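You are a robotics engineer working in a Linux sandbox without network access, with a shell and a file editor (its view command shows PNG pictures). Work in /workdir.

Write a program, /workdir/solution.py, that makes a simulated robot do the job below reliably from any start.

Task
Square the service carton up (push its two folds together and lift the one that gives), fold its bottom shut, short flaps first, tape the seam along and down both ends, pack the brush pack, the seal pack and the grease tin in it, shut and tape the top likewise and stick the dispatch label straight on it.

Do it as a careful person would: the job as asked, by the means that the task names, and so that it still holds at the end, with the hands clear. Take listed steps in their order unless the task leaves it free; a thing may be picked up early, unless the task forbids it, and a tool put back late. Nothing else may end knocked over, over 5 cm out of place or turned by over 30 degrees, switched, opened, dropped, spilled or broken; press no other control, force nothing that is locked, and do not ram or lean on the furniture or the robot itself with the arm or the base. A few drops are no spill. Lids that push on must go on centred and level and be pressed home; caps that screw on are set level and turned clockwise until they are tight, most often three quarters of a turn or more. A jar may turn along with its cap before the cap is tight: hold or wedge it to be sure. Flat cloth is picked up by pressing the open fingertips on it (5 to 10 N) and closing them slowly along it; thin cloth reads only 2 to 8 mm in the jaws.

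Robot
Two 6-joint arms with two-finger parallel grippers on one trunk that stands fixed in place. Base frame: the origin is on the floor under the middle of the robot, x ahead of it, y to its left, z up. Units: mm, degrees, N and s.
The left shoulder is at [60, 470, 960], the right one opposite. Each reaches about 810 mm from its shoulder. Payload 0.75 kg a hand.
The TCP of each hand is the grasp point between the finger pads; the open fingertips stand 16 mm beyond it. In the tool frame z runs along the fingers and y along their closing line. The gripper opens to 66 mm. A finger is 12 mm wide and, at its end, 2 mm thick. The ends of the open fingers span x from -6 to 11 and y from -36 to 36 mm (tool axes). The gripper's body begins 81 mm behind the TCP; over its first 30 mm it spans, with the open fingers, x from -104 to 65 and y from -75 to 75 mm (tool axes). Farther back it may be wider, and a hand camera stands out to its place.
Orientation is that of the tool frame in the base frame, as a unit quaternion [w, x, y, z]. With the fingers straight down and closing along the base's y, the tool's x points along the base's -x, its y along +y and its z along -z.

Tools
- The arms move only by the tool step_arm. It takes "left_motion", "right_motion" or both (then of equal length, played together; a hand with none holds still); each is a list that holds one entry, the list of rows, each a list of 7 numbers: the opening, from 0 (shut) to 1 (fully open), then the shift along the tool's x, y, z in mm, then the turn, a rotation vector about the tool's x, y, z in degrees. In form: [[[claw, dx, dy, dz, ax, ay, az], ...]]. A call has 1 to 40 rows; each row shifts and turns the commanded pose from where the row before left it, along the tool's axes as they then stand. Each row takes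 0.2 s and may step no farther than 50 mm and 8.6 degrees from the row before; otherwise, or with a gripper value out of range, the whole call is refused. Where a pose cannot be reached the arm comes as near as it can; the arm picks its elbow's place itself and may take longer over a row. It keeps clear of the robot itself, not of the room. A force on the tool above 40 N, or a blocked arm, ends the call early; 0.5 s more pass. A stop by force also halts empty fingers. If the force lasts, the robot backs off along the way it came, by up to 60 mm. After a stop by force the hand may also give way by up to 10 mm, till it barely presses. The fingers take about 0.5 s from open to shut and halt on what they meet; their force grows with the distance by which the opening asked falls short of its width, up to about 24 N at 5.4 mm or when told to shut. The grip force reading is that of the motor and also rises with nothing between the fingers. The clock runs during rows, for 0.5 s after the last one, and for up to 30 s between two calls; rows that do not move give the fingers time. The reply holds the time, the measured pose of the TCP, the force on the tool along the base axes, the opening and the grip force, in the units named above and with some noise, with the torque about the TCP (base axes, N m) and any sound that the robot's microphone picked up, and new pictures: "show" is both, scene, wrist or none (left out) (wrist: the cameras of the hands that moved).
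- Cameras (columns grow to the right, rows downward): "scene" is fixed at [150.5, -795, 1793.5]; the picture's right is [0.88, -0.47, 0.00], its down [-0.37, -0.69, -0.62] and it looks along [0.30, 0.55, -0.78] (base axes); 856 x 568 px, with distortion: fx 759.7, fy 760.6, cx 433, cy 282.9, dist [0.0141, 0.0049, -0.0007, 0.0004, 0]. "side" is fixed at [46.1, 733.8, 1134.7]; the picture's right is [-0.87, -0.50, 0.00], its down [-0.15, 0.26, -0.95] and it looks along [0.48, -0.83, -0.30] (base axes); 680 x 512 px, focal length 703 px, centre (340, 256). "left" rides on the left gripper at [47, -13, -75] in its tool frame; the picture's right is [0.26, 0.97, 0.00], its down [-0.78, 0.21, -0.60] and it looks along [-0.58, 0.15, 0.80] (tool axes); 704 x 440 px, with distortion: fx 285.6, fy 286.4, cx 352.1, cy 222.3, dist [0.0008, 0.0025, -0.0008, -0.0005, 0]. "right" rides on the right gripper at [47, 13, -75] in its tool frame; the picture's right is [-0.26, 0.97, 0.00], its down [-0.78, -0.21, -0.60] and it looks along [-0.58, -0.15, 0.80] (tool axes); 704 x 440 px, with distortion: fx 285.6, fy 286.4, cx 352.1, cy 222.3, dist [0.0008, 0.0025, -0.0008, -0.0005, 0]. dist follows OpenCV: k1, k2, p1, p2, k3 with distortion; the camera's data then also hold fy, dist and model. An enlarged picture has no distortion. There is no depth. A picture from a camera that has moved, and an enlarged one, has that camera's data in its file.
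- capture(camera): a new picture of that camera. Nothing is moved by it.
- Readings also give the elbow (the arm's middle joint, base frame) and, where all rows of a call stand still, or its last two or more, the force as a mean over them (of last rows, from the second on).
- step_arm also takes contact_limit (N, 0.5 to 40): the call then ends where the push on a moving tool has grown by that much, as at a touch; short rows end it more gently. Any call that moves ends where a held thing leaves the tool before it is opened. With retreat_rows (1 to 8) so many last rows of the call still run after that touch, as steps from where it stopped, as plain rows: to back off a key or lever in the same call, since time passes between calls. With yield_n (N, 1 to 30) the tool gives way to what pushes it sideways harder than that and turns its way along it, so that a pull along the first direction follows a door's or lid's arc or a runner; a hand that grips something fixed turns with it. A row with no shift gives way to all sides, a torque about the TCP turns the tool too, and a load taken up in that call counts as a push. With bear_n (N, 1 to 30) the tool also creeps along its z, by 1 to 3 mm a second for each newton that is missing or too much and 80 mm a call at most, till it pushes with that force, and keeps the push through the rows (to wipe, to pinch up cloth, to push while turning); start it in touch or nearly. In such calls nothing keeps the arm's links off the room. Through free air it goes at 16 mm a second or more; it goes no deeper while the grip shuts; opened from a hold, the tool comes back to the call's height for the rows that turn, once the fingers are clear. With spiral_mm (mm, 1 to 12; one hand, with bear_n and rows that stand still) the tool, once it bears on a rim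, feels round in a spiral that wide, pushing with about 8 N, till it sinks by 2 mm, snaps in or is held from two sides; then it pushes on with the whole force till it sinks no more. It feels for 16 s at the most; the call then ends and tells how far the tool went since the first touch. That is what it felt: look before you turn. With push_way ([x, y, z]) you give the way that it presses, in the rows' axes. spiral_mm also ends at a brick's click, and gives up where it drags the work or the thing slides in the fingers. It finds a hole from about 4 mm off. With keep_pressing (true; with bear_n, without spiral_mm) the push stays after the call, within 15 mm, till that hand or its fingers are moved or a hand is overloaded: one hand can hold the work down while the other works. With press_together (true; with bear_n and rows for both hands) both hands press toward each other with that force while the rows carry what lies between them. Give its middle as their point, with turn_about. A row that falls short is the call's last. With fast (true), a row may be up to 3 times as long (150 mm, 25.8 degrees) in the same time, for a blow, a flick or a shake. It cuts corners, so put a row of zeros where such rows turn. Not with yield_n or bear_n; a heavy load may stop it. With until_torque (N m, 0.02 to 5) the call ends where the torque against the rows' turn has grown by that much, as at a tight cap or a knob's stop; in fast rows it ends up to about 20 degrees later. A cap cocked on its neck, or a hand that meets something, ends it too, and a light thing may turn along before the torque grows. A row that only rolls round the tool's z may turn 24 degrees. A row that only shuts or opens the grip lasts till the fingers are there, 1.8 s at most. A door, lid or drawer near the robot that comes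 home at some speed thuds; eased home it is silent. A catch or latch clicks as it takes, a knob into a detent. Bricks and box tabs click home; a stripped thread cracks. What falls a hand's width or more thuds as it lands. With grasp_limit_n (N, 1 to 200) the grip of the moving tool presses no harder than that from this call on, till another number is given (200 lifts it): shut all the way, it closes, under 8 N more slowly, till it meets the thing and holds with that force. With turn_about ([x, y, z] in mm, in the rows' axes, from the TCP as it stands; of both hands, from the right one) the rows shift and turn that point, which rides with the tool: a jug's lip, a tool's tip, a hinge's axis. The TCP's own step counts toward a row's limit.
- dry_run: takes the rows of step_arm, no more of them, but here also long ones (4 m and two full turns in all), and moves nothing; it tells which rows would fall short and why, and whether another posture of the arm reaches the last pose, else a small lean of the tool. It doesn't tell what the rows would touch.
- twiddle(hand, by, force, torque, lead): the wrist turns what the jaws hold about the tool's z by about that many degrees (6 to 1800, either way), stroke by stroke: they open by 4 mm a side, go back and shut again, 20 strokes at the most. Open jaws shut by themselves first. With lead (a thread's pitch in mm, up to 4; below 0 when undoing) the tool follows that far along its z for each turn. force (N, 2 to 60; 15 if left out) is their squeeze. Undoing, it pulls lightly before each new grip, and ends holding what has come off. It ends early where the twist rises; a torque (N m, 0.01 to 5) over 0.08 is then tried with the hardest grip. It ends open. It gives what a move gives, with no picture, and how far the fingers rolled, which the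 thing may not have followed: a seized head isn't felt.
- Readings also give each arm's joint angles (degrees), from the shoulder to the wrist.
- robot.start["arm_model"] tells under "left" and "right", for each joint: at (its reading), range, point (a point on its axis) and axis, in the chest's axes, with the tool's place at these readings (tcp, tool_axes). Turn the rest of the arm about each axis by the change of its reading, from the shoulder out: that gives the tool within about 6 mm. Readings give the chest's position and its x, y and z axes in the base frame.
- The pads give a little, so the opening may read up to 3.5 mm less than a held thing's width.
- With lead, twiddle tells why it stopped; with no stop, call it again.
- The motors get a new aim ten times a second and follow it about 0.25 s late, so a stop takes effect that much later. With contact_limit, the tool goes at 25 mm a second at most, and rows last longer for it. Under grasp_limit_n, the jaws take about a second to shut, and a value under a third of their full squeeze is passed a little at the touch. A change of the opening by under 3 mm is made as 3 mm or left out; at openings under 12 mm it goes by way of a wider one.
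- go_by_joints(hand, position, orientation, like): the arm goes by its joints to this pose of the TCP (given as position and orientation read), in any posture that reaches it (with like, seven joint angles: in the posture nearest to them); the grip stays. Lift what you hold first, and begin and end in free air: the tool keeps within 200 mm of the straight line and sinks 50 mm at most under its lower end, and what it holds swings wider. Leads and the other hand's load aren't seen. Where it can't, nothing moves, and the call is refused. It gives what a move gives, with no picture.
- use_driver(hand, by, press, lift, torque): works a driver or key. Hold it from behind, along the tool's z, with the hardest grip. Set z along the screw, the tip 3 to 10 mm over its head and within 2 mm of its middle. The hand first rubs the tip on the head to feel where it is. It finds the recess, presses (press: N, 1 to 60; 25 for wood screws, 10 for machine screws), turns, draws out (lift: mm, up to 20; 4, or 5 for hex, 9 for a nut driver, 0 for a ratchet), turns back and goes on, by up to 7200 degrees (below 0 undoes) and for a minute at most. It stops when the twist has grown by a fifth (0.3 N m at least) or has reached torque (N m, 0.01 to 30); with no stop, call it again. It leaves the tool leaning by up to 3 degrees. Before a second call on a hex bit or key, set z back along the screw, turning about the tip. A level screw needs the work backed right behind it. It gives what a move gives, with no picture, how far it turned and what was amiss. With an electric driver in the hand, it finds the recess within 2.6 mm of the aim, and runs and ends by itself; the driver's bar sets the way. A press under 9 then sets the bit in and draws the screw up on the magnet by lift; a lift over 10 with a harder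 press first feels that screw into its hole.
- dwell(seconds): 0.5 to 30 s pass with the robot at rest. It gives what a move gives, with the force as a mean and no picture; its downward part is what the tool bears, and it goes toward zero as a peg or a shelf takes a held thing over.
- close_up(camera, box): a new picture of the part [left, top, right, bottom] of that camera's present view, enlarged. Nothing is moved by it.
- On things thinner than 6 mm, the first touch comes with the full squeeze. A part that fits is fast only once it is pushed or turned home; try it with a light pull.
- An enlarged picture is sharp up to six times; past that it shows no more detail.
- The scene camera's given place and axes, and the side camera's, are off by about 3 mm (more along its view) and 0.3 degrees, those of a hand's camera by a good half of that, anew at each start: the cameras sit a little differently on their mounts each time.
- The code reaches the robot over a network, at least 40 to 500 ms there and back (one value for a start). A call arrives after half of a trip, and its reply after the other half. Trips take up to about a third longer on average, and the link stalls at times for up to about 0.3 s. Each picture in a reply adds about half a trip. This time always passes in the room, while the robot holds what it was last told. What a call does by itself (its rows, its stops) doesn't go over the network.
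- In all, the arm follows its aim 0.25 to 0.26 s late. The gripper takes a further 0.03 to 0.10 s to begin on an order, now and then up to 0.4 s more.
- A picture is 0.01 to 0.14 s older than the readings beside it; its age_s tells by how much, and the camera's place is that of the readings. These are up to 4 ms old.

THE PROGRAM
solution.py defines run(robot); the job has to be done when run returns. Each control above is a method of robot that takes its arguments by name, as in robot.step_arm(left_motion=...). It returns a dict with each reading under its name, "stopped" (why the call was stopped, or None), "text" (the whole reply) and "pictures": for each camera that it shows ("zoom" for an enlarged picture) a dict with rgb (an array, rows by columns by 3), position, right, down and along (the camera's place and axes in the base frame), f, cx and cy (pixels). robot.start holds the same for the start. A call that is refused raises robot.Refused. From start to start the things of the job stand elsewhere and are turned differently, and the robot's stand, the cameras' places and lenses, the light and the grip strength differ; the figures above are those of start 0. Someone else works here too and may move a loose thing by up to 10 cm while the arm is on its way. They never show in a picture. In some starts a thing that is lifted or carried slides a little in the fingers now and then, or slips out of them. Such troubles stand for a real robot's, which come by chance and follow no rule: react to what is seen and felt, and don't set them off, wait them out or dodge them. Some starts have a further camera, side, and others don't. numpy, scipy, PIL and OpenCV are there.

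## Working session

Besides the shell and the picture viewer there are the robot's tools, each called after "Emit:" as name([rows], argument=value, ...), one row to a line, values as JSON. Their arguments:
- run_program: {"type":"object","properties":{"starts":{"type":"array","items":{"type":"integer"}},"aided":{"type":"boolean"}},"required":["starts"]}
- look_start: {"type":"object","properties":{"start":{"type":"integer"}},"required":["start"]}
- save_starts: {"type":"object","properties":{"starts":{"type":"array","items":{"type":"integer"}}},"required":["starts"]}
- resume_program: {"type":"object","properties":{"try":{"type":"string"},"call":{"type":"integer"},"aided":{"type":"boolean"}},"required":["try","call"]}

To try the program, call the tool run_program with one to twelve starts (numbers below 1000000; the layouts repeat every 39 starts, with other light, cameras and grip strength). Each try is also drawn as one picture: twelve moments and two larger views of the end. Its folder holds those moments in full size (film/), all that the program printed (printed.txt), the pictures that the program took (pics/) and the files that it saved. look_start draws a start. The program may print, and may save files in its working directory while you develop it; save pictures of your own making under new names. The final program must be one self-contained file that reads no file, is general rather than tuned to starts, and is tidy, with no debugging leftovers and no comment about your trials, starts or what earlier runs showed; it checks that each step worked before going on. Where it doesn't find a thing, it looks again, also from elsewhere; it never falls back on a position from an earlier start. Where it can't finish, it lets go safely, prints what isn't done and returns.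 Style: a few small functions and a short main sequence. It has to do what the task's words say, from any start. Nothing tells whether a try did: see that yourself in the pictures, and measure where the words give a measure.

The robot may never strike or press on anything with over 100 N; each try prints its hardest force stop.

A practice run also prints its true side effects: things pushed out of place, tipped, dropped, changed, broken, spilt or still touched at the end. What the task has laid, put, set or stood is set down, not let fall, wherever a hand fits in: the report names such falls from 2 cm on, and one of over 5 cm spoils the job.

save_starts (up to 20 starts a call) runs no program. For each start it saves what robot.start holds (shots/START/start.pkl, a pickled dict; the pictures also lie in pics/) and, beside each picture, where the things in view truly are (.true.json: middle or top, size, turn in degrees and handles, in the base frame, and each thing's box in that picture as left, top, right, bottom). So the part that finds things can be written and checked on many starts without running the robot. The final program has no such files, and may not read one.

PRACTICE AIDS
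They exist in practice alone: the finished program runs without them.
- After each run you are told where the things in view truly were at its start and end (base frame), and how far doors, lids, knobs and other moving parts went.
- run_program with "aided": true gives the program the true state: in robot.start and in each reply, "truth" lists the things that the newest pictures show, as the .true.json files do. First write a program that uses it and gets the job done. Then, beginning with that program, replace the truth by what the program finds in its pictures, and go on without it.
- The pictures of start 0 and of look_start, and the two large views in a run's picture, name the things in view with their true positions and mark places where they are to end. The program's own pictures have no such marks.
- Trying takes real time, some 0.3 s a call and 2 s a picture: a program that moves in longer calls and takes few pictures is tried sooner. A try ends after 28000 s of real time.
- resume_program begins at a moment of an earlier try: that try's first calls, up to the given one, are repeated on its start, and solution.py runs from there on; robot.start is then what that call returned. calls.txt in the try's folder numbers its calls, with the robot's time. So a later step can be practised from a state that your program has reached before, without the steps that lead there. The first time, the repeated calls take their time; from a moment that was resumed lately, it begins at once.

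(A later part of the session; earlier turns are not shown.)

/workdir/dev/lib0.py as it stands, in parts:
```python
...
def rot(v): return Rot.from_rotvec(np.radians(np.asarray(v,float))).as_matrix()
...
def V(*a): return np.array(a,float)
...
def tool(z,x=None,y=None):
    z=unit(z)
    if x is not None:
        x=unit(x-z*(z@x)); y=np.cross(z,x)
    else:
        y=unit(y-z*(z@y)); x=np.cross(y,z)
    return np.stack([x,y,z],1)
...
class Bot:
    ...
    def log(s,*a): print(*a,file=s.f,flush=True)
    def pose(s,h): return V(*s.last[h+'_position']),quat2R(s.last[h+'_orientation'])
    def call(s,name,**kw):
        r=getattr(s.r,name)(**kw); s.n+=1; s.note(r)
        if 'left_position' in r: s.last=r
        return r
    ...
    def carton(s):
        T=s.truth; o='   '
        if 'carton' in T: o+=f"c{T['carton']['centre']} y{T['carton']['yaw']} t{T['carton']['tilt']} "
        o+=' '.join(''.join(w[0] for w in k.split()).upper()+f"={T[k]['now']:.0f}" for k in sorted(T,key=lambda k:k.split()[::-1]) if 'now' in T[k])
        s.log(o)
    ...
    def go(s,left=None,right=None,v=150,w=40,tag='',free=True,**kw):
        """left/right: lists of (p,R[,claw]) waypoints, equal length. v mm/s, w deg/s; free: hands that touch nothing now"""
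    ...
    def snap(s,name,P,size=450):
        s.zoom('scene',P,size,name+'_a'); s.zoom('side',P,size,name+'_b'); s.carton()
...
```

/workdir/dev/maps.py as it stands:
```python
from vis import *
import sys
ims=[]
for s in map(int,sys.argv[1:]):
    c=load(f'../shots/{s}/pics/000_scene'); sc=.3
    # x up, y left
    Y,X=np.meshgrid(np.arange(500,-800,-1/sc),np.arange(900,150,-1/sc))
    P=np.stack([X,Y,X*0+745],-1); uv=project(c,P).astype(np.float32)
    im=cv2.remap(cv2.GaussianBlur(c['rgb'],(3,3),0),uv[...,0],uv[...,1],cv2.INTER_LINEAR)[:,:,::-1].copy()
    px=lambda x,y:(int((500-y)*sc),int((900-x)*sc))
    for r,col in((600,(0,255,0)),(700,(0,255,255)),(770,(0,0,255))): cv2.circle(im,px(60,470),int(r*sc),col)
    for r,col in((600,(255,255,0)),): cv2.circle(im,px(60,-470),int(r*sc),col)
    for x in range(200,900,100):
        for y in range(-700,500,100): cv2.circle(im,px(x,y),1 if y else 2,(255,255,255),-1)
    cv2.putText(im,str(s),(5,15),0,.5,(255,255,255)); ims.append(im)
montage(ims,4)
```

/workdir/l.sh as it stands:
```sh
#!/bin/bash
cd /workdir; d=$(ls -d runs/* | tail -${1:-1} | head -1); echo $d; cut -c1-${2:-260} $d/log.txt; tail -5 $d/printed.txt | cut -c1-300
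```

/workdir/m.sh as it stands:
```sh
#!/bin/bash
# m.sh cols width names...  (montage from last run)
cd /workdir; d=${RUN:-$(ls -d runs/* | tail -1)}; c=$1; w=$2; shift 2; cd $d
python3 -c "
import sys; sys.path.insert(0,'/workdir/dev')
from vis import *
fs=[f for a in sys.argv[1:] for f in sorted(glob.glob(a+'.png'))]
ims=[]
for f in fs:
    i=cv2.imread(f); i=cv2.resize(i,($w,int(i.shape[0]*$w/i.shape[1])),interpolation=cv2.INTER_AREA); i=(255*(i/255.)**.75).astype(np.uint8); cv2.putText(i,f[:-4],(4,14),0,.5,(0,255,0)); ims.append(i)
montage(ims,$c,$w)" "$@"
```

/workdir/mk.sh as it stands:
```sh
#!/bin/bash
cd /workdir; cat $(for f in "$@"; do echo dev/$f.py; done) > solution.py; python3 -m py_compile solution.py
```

View /tmp/m.png

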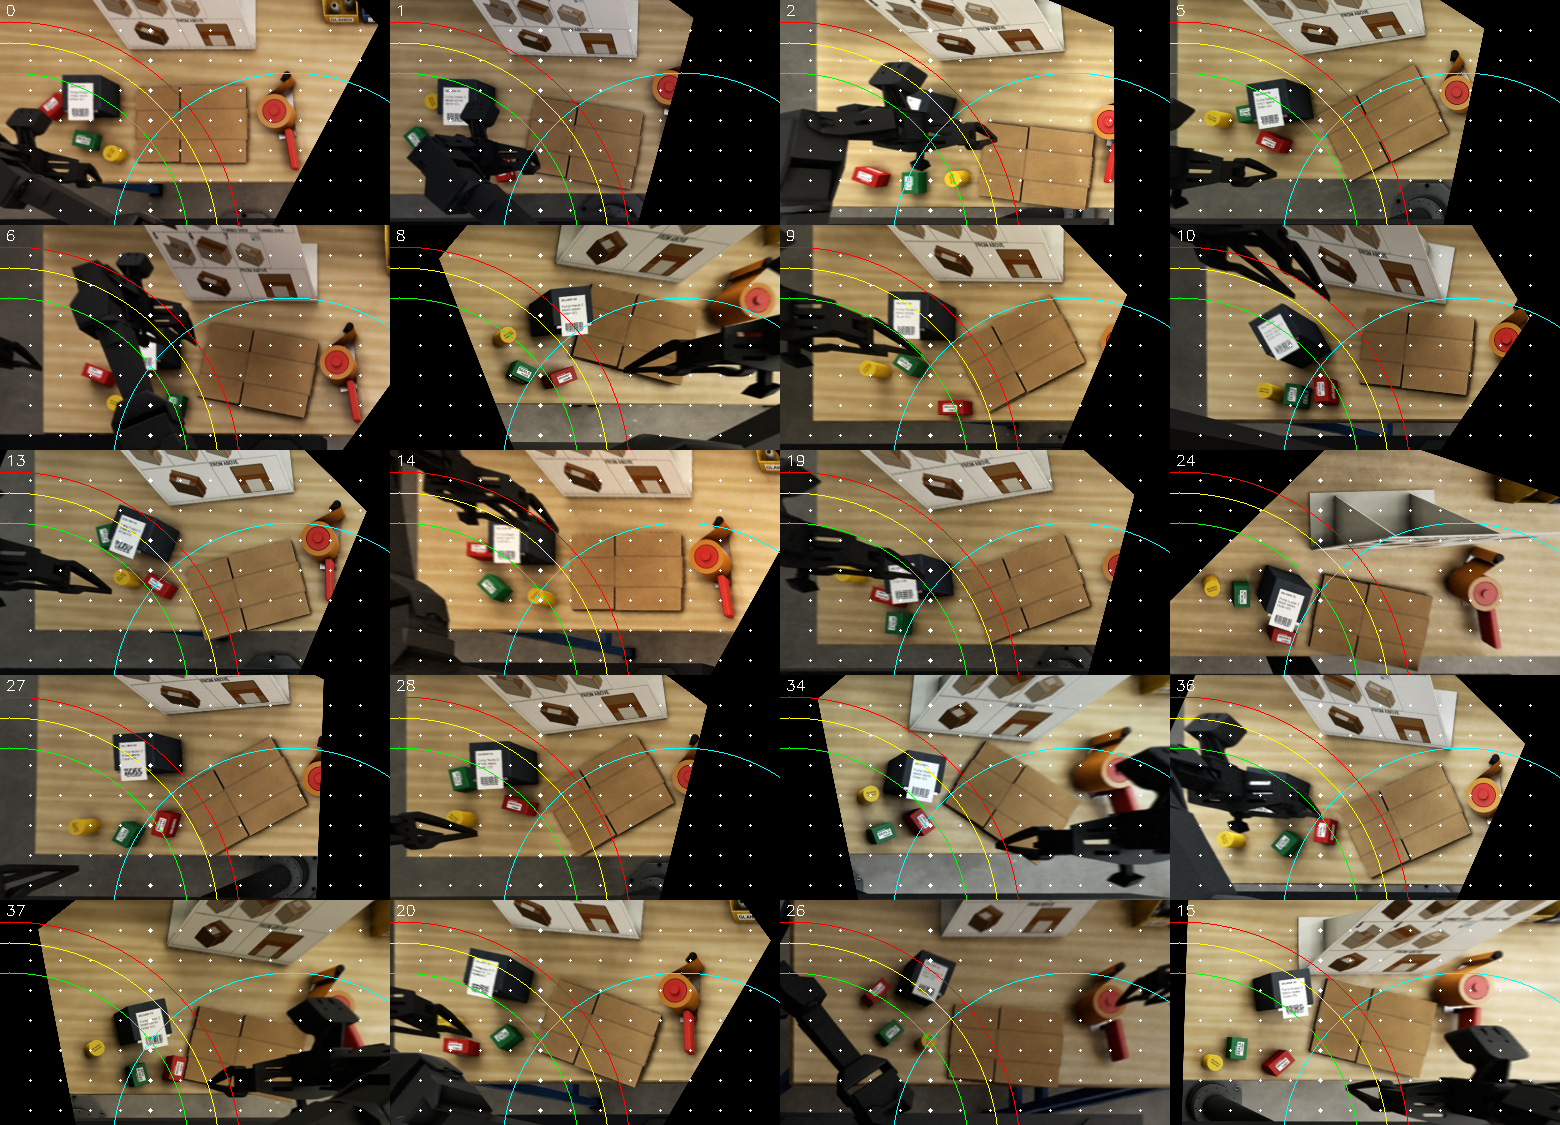

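```bash
cd /workdir
cat > dev/e3.py <<'E'
def tip(p,R): return (p-16*R[:,2],R)
def run(robot):
    b=Bot(robot); c=b.truth['carton']; u=rot([0,0,c['yaw']])@X; n=np.cross(Z,u); o=V(*c['centre'][:2],0)-110*u
    def RL(t): return tool(rot(n*-t)@-Z,x=-u)
    def RR(t): return tool(rot(n*t)@-Z,x=u)
    def L(s,z,t): return tip(o+s*u+z*Z,RL(t))
    def Rr(s,z,t): return tip(o+s*u+z*Z,RR(t))
    M=o+185*u+780*Z
    b.go(left=L(-15,860,20),right=Rr(385,860,10))
    b.go(left=L(-15,760,20),right=Rr(385,760,10),v=100)
    b.go(left=L(-15,728,20),v=25,contact_limit=5)
    b.go(right=Rr(385,728,10),v=25,contact_limit=5)
    zl=b.pose('left')[0][2]-15; zr=b.pose('right')[0][2]-15.7
    b.log(zl,zr)
    b.go(left=L(-15,zl+5,20),right=Rr(385,zr+5,10),v=25,free=False)
    b.go(left=L(-15,zl+2,20),right=Rr(385,zr+2,10),v=25)
    b.go(left=L(2,zl+2,20),right=Rr(366,zr+2,10),v=25,free=False)
    b.snap('s1',M,520)
    for k,th in enumerate([8,16,30,45,60,75,90,105]):
        a=np.radians(th); yr=365- 60*(th/105)**2; yl=yr-220-150*np.cos(a)+8
        d=min(th/4,15)
        b.go(left=L(yl,zl+2,20+min(30,max(0,th-40)*.6)),right=Rr(yr-d*np.cos(a),zr+(150-d)*np.sin(a),10+min(th*.7,45)),v=40,tag=str(th),free=False)
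        if k%2: b.snap(f's2_{th}',M,520)
        else: b.carton()
    b.go(right=Rr(420,930,55),v=60,free=False)
    b.snap('s3',M,520)
    b.call('dwell',seconds=10)
    b.snap('s4',M,520)
E
./mk.sh lib0 e3
```

```text
(no output)
```

Emit:
run_program(starts=[1], aided=true)

```text
start 1: the program ran to its end; ended at 39 s after 31 calls; force stops 0; side effects: sk carton left is still touched; picture: runs/011_start1/film.png
truly, at the start (base frame, mm): service carton middle [435.0, -66.0, 742.0], turned -100.0 degrees; brush pack middle [335.0, 120.0, 755.0], turned 16.0 degrees; service carton inside top [391.0, -59.0, 818.0], turned -100.0 degrees; seal pack middle [433.0, 399.0, 753.0], turned -142.0 degrees; grease tin middle [553.0, 334.0, 757.0], turned 23.0 degrees; dispatch label middle [525.0, 218.0, 815.0], turned -91.0 degrees; label feeder middle [551.0, 217.0, 777.0], turned -91.0 degrees; service carton front bottom flap middle [348.0, -51.0, 742.0], turned to 0.0 degrees (shut 90.0, open 0.0); service carton back bottom flap middle [322.0, -199.0, 751.0], turned to 0.0 degrees (shut 90.0, open 0.0); service carton left bottom flap middle [358.0, -17.0, 748.0], turned to 0.0 degrees (shut 90.0, open 0.0); service carton back wall middle [410.0, -214.0, 751.0], turned to 178.0 degrees (shut 90.0, open 0.0); service carton left wall middle [441.0, -32.0, 748.0], turned to 2.0 degrees (shut 90.0, open 0.0); service carton right bottom flap middle [320.0, -234.0, 744.0], turned to -0.0 degrees (shut 90.0, open 0.0); service carton right wall middle [404.0, -249.0, 744.0], turned to 2.0 degrees (shut 90.0, open 0.0); service carton front top flap middle [523.0, -81.0, 742.0], turned to 0.0 degrees (shut 90.0, open 0.0); service carton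 left top flap middle [525.0, -46.0, 748.0], turned to 0.0 degrees (shut 90.0, open 0.0)
truly, at the end (base frame, mm): service carton middle [436.0, -117.0, 742.0], turned -99.0 degrees; brush pack middle [335.0, 120.0, 755.0], turned 16.0 degrees; service carton inside top [392.0, -110.0, 818.0], turned -99.0 degrees; seal pack middle [433.0, 399.0, 753.0], turned -142.0 degrees; grease tin middle [553.0, 334.0, 757.0], turned 23.0 degrees; dispatch label middle [525.0, 218.0, 815.0], turned -91.0 degrees; service carton left wall middle [442.0, -82.0, 748.0], turned to 2.0 degrees (shut 90.0, open 0.0); service carton left bottom flap middle [358.0, -68.0, 748.0], turned to 0.0 degrees (shut 90.0, open 0.0); service carton left top flap middle [526.0, -96.0, 748.0], turned to 0.0 degrees (shut 90.0, open 0.0); service carton front bottom flap middle [348.0, -102.0, 742.0], turned to 0.0 degrees (shut 90.0, open 0.0); service carton front top flap middle [524.0, -131.0, 742.0], turned to 0.0 degrees (shut 90.0, open 0.0); service carton back wall middle [412.0, -265.0, 751.0], turned to 178.0 degrees (shut 90.0, open 0.0); service carton back bottom flap middle [324.0, -250.0, 751.0], turned to 0.0 degrees (shut 90.0, open 0.0); service carton back top flap middle [500.0, -279.0, 751.0], turned to 0.0 degrees (shut 90.0, open 0.0); service carton right bottom flap middle [322.0, -286.0, 744.0], turned to -0.0 degrees (shut 90.0, open 0.0); red tape gun middle [550.0, -436.0, 769.0], turned -9.0 degrees
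truly, parts that move: service carton front bottom flap turns from 90 (shut) to 0 (open) degrees: 0 at the start, 0 to 0 on the way, 0 at the end; service carton back bottom flap turns from 90 (shut) to 0 (open) degrees: 0 at the start, 0 to 0 on the way, 0 at the end; service carton left bottom flap turns from 90 (shut) to 0 (open) degrees: 0 at the start, 0 to 0 on the way, 0 at the end; service carton back wall turns from 90 (shut) to 0 (open) degrees: 178 at the start, 178 to 178 on the way, 178 at the end; service carton left wall turns from 90 (shut) to 0 (open) degrees: 2 at the start, 2 to 2 on the way, 2 at the end; service carton right bottom flap turns from 90 (shut) to 0 (open) degrees: -0 at the start, -0 to -0 on the way, -0 at the end; service carton right wall turns from 90 (shut) to 0 (open) degrees: 2 at the start, 2 to 2 on the way, 2 at the end; service carton front top flap turns from 90 (shut) to 0 (open) degrees: 0 at the start, 0 to 0 on the way, 0 at the end
```

```bash
cd /workdir; ./l.sh; ./m.sh 4 400 's1*' 's2_16*' 's2_45*' 's2_75*' 's2_105*' 's4*'
```

```text
runs/011_start1
#1  t4 L p[456.8  63.5 872.4] e[-0.9  1.  -2.6] r0.7 F[-9.7  8.6 -0.6] w66.1 R p[ 384.9 -337.4  874.3] e[-1.9  2.2 -1.5] r1.0 F[1.6 0.8 3.4] w66.1
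#2  t6 L p[458.5  61.4 775.7] e[ 0.8 -1.1  0.7] r0.5 F[ 2.9 -1.7  2.5] w66.1 R p[ 387.7 -341.3  777.5] e[ 0.9 -1.7  1.7] r0.3 F[ 2.1 -0.4  2.9] w66.1
#3  t8 L p[458.8  62.  758.7] e[ 1.1 -0.5 15.7] r0.5 F[-2.1  1.9  3.1] w66.1 STOP stopped in row 6 (left hand): the force on the tool changed by as much as was asked; the commanded pose now li
#4  t10 R p[ 389.9 -338.5  756.4] e[ 3.1  1.1 12.6] r0.8 F[0.5 0.7 4.4] w65.3 STOP stopped in row 7 (right hand): the force on the tool changed by as much as was asked; the commanded pose now l
743.7 740.6999999999999
#5  t11 L p[456.1  63.  758.8] e[-1.6  0.5 -4.9] r0.5 F[ 1.5 -2.4 -4.1] w66.1 R p[ 383.7 -341.   759.4] e[-3.1 -1.4 -2.1] r0.7 F[ 6.2  3.2 -5.8] w66.1
#6  t11 L p[459.   62.9 760.2] e[ 1.3  0.4 -0.5] r0.4 F[ 3.2 -3.6 -4. ] w66.1 R p[ 389.2 -339.8  759.5] e[ 2.4 -0.2  1. ] r0.5 F[-5.6 -2.7  3.1] w66.1
#7  t13 L p[456.2  45.4 766.4] e[ 1.5 -0.3  5.7] r0.4 F[-9.1  8.   2.1] w66.1 R p[ 391.2 -320.1  759.2] e[1.1 0.7 0.7] r0.7 F[-5.9 -3.8  1.8] w66.1
   c[438.0, -60.0, 742.0] y-101.0 t0 FBF=0 LBF=0 RBF=-0 BTF=0 FTF=0 LTF=0 RTF=-0 BW=178 LW=2 RW=2
#10 8 t14 L p[456.1  44.1 766.3] e[1.8 0.4 5.6] r0.4 F[-6.1  7.1  2.1] w66.1 R p[ 390.4 -318.6  776.1] e[ 0.   0.5 -0.6] r0.3 F[ 5.6  2.7 -4.9] w66.1
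   c[439.0, -60.0, 742.0] y-101.0 t0 FBF=0 LBF=0 RBF=-0 BTF=0 FTF=0 LTF=0 RTF=-0 BW=178 LW=2 RW=2
#11 16 t16 L p[455.7  40.8 766.4] e[1.9 0.4 5.7] r0.4 F[-5.7  6.7  2.3] w65.9 R p[ 391.  -316.8  795.9] e[0.4 0.9 0. ] r0.3 F[ 5.9  1.8 -5.3] w66.1
   c[439.0, -60.0, 742.0] y-101.0 t0 FBF=0 LBF=0 RBF=-0 BTF=0 FTF=0 LTF=0 RTF=-0 BW=178 LW=2 RW=2
#14 30 t17 L p[453.8  30.  766.6] e[1.9 0.2 5.9] r0.4 F[-9.3  9.6  2.2] w66.1 R p[ 391.6 -312.9  826.4] e[0.3 1.1 0.7] r0.5 F[ 6.1  2.  -4.3] w66.1
   c[438.0, -62.0, 742.0] y-101.0 t0 FBF=0 LBF=0 RBF=-0 BTF=0 FTF=0 LTF=0 RTF=-0 BW=178 LW=2 RW=2
#15 45 t19 L p[451.9  12.3 767.3] e[ 2.9 -0.8  6.9] r0.6 F[-8.2 10.   3.8] w66.1 R p[ 392.2 -308.2  851.3] e[0.  0.7 0.5] r0.5 F[ 5.4  1.7 -4.6] w66.1
   c[438.0, -67.0, 742.0] y-101.0 t0 FBF=0 LBF=0 RBF=-0 BTF=0 FTF=0 LTF=0 RTF=-0 BW=178 LW=2 RW=2
#18 60 t20 L p[451.1  -6.  767.9] e[5.7 0.8 8.6] r0.8 F[ 2.6 -1.1  4.8] w66.1 R p[ 393.6 -302.   867.9] e[0.4 0.9 0.4] r0.6 F[2.1 1.1 2.6] w66.1
   c[438.0, -78.0, 742.0] y-100.0 t0 FBF=0 LBF=0 RBF=-0 BTF=0 FTF=0 LTF=0 RTF=-0 BW=178 LW=2 RW=2
#19 75 t22 L p[448.5 -27.9 768.2] e[ 7.1  1.7 10.4] r1.0 F[-8.6  9.7  6.6] w66.1 R p[ 393.6 -295.5  880.8] e[-0.8  0.6  0.5] r0.3 F[-0.5  0.  -3.9] w66.1
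   c[437.0, -100.0, 742.0] y-100.0 t0 BBF=0 FBF=0 LBF=0 RBF=-0 FTF=0 LTF=0 RTF=-0 BW=178 LW=2 RW=2
#22 90 t23 L p[443.9 -54.5 768.7] e[ 6.6 -1.6 12.7] r1.2 F[-7.9  7.7  7.7] w66.1 R p[ 397.3 -285.5  886.3] e[1.2 1.1 1.4] r0.5 F[-0.6 -1.8 -4.4] w66.1
   c[436.0, -117.0, 742.0] y-99.0 t0 BBF=0 FBF=0 LBF=0 RBF=-0 BTF=0 FTF=0 LTF=0 BW=178 LW=2 RW=2
#23 105 t24 L p[437.5 -78.5 768.6] e[ 4.2 -3.1 12.6] r0.9 F[-10.    9.2   7.8] w66.1 R p[ 399.3 -273.5  881.4] e[1.1 1.3 1.1] r0.8 F[-5.5 -1.7  2.2] w66.1
   c[436.0, -117.0, 742.0] y-99.0 t0 BBF=0 FBF=0 LBF=0 RBF=-0 BTF=0 FTF=0 LTF=0 BW=178 LW=2 RW=2
#26  t28 R p[ 378.7 -383.7  940.8] e[-0.2  0.5  1.6] r0.9 F[ 0.5  1.2 -5.1] w66.1
   c[436.0, -117.0, 742.0] y-99.0 t0 BBF=0 FBF=0 LBF=0 RBF=-0 BTF=0 FTF=0 LTF=0 BW=178 LW=2 RW=2
   c[436.0, -117.0, 742.0] y-99.0 t0 BBF=0 FBF=0 LBF=0 RBF=-0 BTF=0 FTF=0 LTF=0 BW=178 LW=2 RW=2
```

View /tmp/m.png

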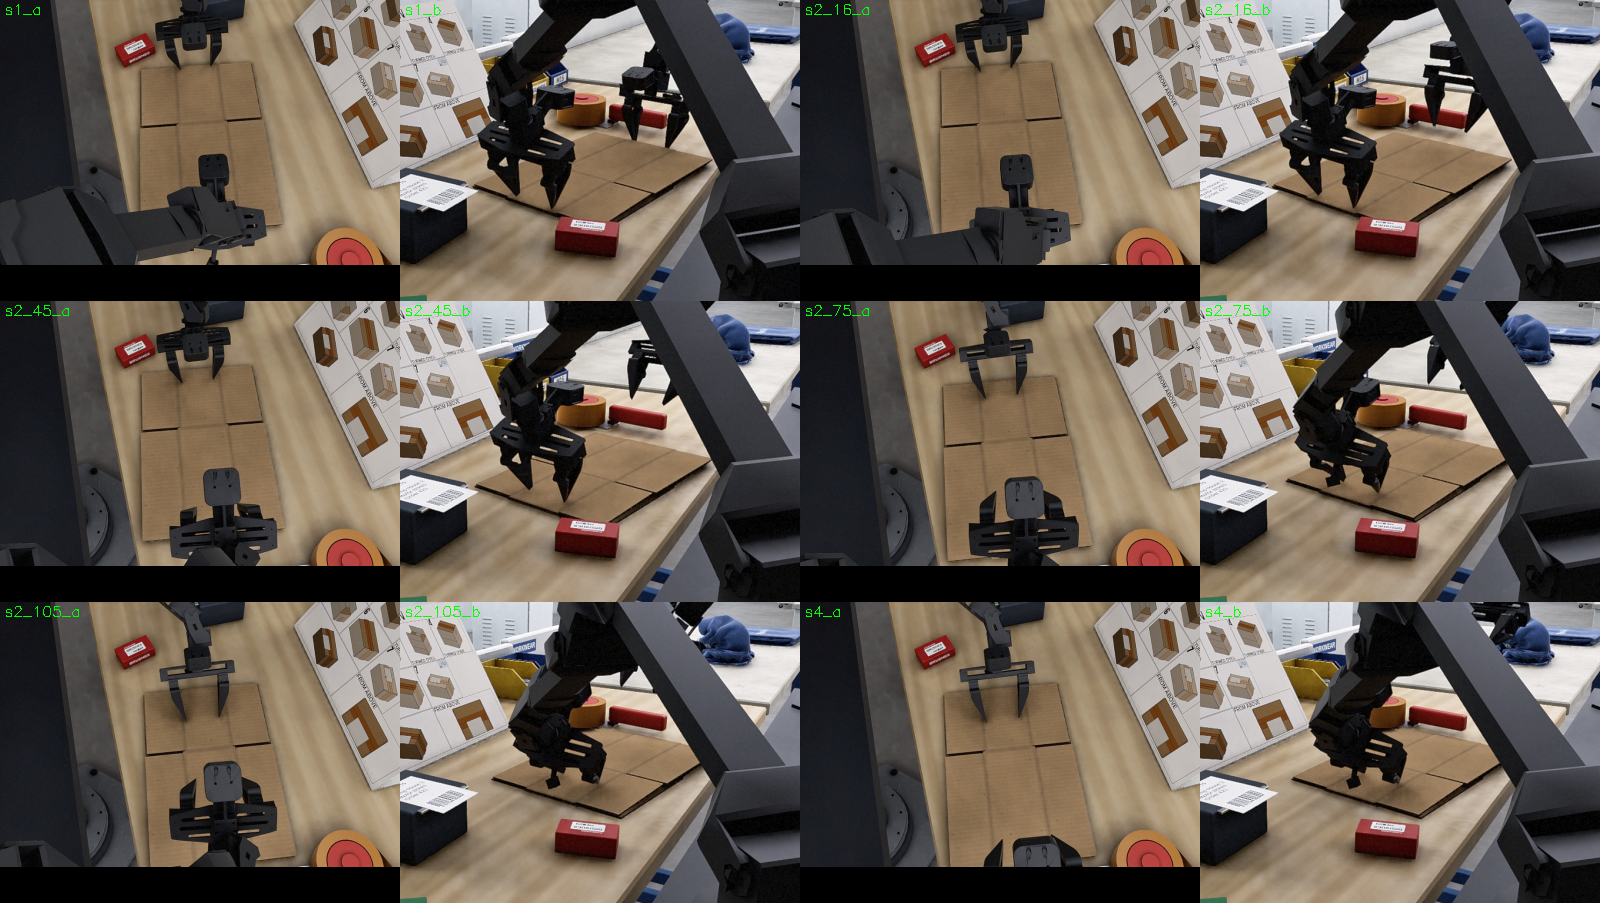

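```bash
cd /workdir
cat > dev/e3.py <<'E'
def tip(p,R,y=0): return (p-R@V(2,y,16),R)
def run(robot):
    b=Bot(robot); c=b.truth['carton']; u=rot([0,0,c['yaw']])@X; n=np.cross(Z,u); o=V(*c['centre'][:2],0)-110*u
    def RL(t): return tool(rot(n*-t)@-Z,x=-n)
    def RR(t): return tool(rot(n*t)@-Z,x=-n)
    def L(s,z,t): return (*tip(o+s*u+z*Z,RL(t)),0)
    def Rr(s,z,t): return (*tip(o+s*u+z*Z,RR(t),-33),1)
    M=o+185*u+780*Z
    b.go(left=L(-10,860,24),right=Rr(380,860,20))
    b.go(left=L(-10,756,24),right=Rr(380,756,20),v=100)
    b.go(left=L(-10,728,24),v=25,contact_limit=5)
    b.go(right=Rr(380,728,20),v=25,contact_limit=5)
    zl=b.pose('left')[0][2]-L(0,0,24)[0][2]; zr=b.pose('right')[0][2]-Rr(0,0,20)[0][2]
    b.log(zl,zr)
    b.go(left=L(-10,zl-2,24),right=Rr(380,zr,20),v=25,free=False)
    b.go(right=Rr(355,zr,20),v=25,free=False)
    b.snap('s1',M,520)
    for k,th in enumerate([8,16,30,45,60,75,90,105]):
        a=np.radians(th); d=min(th/4,15)
        b.go(right=Rr(205+(150-d)*np.cos(a),zr+(150-d)*np.sin(a),20+min(th*.3,25)),v=40,tag=str(th),free=False)
        if k%2: b.snap(f's2_{th}',M,520)
        else: b.carton()
    b.go(right=Rr(420,930,45),v=60,free=False)
    b.snap('s3',M,520)
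    b.call('dwell',seconds=10)
    b.snap('s4',M,520)
E
./mk.sh lib0 e3
```

```text
(no output)
```

Emit:
run_program(starts=[1], aided=true)

```text
start 1: the program ran to its end; ended at 40 s after 30 calls; force stops 2, the hardest at 40 N; side effects: sk label feed is still touched; picture: runs/012_start1/film.png
truly, at the start (base frame, mm): service carton middle [435.0, -66.0, 742.0], turned -100.0 degrees; brush pack middle [335.0, 120.0, 755.0], turned 16.0 degrees; service carton inside top [391.0, -59.0, 818.0], turned -100.0 degrees; seal pack middle [433.0, 399.0, 753.0], turned -142.0 degrees; grease tin middle [553.0, 334.0, 757.0], turned 23.0 degrees; dispatch label middle [525.0, 218.0, 815.0], turned -91.0 degrees; label feeder middle [551.0, 217.0, 777.0], turned -91.0 degrees; service carton front bottom flap middle [348.0, -51.0, 742.0], turned to 0.0 degrees (shut 90.0, open 0.0); service carton back bottom flap middle [322.0, -199.0, 751.0], turned to 0.0 degrees (shut 90.0, open 0.0); service carton left bottom flap middle [358.0, -17.0, 748.0], turned to 0.0 degrees (shut 90.0, open 0.0); service carton back wall middle [410.0, -214.0, 751.0], turned to 178.0 degrees (shut 90.0, open 0.0); service carton left wall middle [441.0, -32.0, 748.0], turned to 2.0 degrees (shut 90.0, open 0.0); service carton right bottom flap middle [320.0, -234.0, 744.0], turned to -0.0 degrees (shut 90.0, open 0.0); service carton right wall middle [404.0, -249.0, 744.0], turned to 2.0 degrees (shut 90.0, open 0.0); service carton front top flap middle [523.0, -81.0, 742.0], turned to 0.0 degrees (shut 90.0, open 0.0); service carton left top flap middle [525.0, -46.0, 748.0], turned to 0.0 degrees (shut 90.0, open 0.0)
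truly, at the end (base frame, mm): service carton middle [444.0, -53.0, 742.0], turned -99.0 degrees; brush pack middle [335.0, 120.0, 755.0], turned 16.0 degrees; service carton inside top [400.0, -46.0, 818.0], turned -99.0 degrees; seal pack middle [433.0, 399.0, 753.0], turned -142.0 degrees; grease tin middle [553.0, 334.0, 757.0], turned 23.0 degrees; dispatch label middle [525.0, 218.0, 815.0], turned -91.0 degrees; service carton left wall middle [449.0, -18.0, 748.0], turned to 2.0 degrees (shut 90.0, open 0.0); service carton left top flap middle [533.0, -31.0, 748.0], turned to 0.3 degrees (shut 90.0, open 0.0); service carton left bottom flap middle [365.0, -5.0, 748.0], turned to 0.3 degrees (shut 90.0, open 0.0); service carton front top flap middle [532.0, -66.0, 742.0], turned to 0.0 degrees (shut 90.0, open 0.0); service carton front bottom flap middle [356.0, -39.0, 742.0], turned to 0.0 degrees (shut 90.0, open 0.0); label feeder middle [551.0, 217.0, 777.0], turned -91.0 degrees; service carton right wall middle [416.0, -236.0, 744.0], turned to 2.0 degrees (shut 90.0, open 0.0); service carton back wall middle [421.0, -201.0, 751.0], turned to 178.0 degrees (shut 90.0, open 0.0); service carton right bottom flap middle [332.0, -223.0, 744.0], turned to -0.0 degrees (shut 90.0, open 0.0); service carton right top flap middle [500.0, -249.0, 744.0], turned to -0.0 degrees (shut 90.0, open 0.0)
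truly, parts that move: service carton front bottom flap turns from 90 (shut) to 0 (open) degrees: 0 at the start, 0 to 0 on the way, 0 at the end; service carton back bottom flap turns from 90 (shut) to 0 (open) degrees: 0 at the start, 0 to 0 on the way, 0 at the end; service carton left bottom flap turns from 90 (shut) to 0 (open) degrees: 0 at the start, 0 to 0.3 on the way, 0.3 at the end; service carton back wall turns from 90 (shut) to 0 (open) degrees: 178 at the start, 178 to 178 on the way, 178 at the end; service carton left wall turns from 90 (shut) to 0 (open) degrees: 2 at the start, 2 to 2 on the way, 2 at the end; service carton right bottom flap turns from 90 (shut) to 0 (open) degrees: -0 at the start, -0 to -0 on the way, -0 at the end; service carton right wall turns from 90 (shut) to 0 (open) degrees: 2 at the start, 2 to 2 on the way, 2 at the end; service carton front top flap turns from 90 (shut) to 0 (open) degrees: 0 at the start, 0 to 0 on the way, 0 at the end
```

```bash
cd /workdir; ./l.sh; ./m.sh 4 400 's1*' 's2_16*' 's2_45*' 's2_75*' 's2_105*' 's4*'
```

```text
runs/012_start1
#1  t2 L p[457.6  58.7 872.5] e[-1.3  0.5 -2.1] r0.4 F[-8.8  7.7  0.2] w0.0 R p[ 392.5 -305.   885.3] e[-2.   2.1 -1. ] r0.5 F[1.6 0.6 3.3] w66.1
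#2  t4 L p[459.8  58.2 770. ] e[ 0.9 -0.  -0.6] r0.4 F[ 3.5 -2.3  2.5] w0.0 R p[ 395.1 -307.6  782.7] e[ 0.6 -0.5  0.4] r0.6 F[1.8 0.4 2.8] w66.1
#3  t6 L p[459.8  58.4 754.7] e[ 0.9  0.2 12.1] r0.3 F[-1.7  1.3  2.7] w0.0 STOP stopped in row 6 (left hand): the force on the tool changed by as much as was asked; the commanded pose now li
#4  t8 R p[ 393.8 -306.1  769.1] e[-0.7  1.  14.8] r0.1 F[ 4.   1.  -2.8] w66.1 STOP stopped in row 5 (right hand): the force on the tool changed by as much as was asked; the commanded pose now l
740.1832726777184 742.7782533376784
#5  t8 L p[460.5  57.6 755. ] e[ 1.6 -0.6  2.2] r0.5 F[-2.8  2.8  5.6] w0.0 R p[ 393.5 -306.7  768.6] e[-1.   0.4 -0.5] r0.3 F[ 4.4  2.1 -2.4] w66.1
#6  t10 R p[ 397.6 -288.6  768.5] e[-1.3 -6.1 -0.6] r0.7 F[-8.3 -9.   2.6] w66.1
   c[437.0, -59.0, 742.0] y-100.0 t0 BBF=0 LBF=0 RBF=-0 BTF=0 FTF=0 LTF=0 RTF=-0 BW=178 LW=2 RW=2
#9 8 t12 R p[ 394.8 -287.2  787.6] e[-4.5 -7.  -3.1] r0.9 F[ 5.9 -4.6 -4.7] w66.1
   c[437.0, -58.0, 747.0] y-100.0 t3 BBF=0 LBF=0 RBF=-0 BTF=0 FTF=0 LTF=0 RTF=-0 BW=178 LW=2 RW=2
#10 16 t13 R p[ 394.9 -283.7  807.9] e[-5.2 -8.5 -3.5] r0.9 F[ 0.6 -5.2 -4.1] w66.1
   c[438.0, -56.0, 754.0] y-101.0 t6 BBF=0 LBF=0 RBF=-0 BTF=0 FTF=0 LTF=0 RTF=-0 BW=178 LW=2 RW=2
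#13 30 t15 R p[ 399.4 -260.6  844.6] e[-3.3  0.1  0.6] r0.8 F[-1.1 -1.  -5.7] w66.1
   c[438.0, -54.0, 770.0] y-100.0 t15 BBF=0 LBF=0 RBF=-0 BTF=0 FTF=0 LTF=0 RTF=-0 BW=178 LW=2 RW=2
#14 45 t16 R p[ 403.2 -238.1  873. ] e[-3.5  0.   0.6] r0.5 F[-0.9 -1.9 -4.7] w66.1
   c[439.0, -50.0, 782.0] y-100.0 t22 BBF=0 LBF=0 RBF=-0 BTF=0 FTF=0 LTF=0 RTF=-0 BW=178 LW=2 RW=2
#17 60 t18 R p[ 407.8 -210.9  892.7] e[-3.8 -0.4  0.1] r0.6 F[-0.7 -2.2 -4. ] w66.1
   c[439.0, -47.0, 791.0] y-101.0 t27 BBF=0 LBF=0 RBF=-0 BTF=0 FTF=0 LTF=0 RTF=-0 BW=178 LW=2 RW=2
#18 75 t20 R p[ 412.6 -181.7  907.7] e[-4.2 -0.7  0.4] r0.9 F[-4.9 -6.5  3.3] w66.1
   c[440.0, -43.0, 798.0] y-100.0 t31 BBF=0 LBF=0 RBF=-0 BTF=0 FTF=-0 LTF=0 RTF=-0 BW=178 LW=2 RW=2
#21 90 t22 R p[ 438.3 -170.5  929. ] e[ 15.7 -22.4  16.6] r3.6 F[ 1.5  0.6 -0.2] w66.1 STOP stopped in row 5 (right hand): the force on the tool passed its limit at 40 N (the readings are from after the
   c[447.0, -39.0, 803.0] y-97.0 t34 BBF=0 LBF=0 RBF=-0 BTF=0 FTF=-0 LTF=0 RTF=-0 BW=178 LW=2 RW=2
#22 105 t24 R p[ 457.3 -165.   936.7] e[ 28.7 -51.3  28.9] r6.1 F[4.5 0.5 1.8] w66.1 STOP stopped in row 6 (right hand): the force on the tool passed its limit at 40 N (the readings are from after the
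   c[453.0, -35.0, 805.0] y-94.0 t35 BBF=0 LBF=0 RBF=-0 BTF=0 FTF=-0 LTF=0 RTF=-0 BW=178 LW=2 RW=2
#25  t29 R p[ 381.4 -358.3  965.5] e[-3.8  1.5  0.9] r0.8 F[ 6.6 -0.6 -1.1] w66.1
   c[444.0, -53.0, 742.0] y-99.0 t0 FBF=0 LBF=0 RBF=-0 FTF=0 LTF=0 RTF=-0 BW=178 LW=2 RW=2
   c[444.0, -53.0, 742.0] y-99.0 t0 FBF=0 LBF=0 RBF=-0 FTF=0 LTF=0 RTF=-0 BW=178 LW=2 RW=2
```

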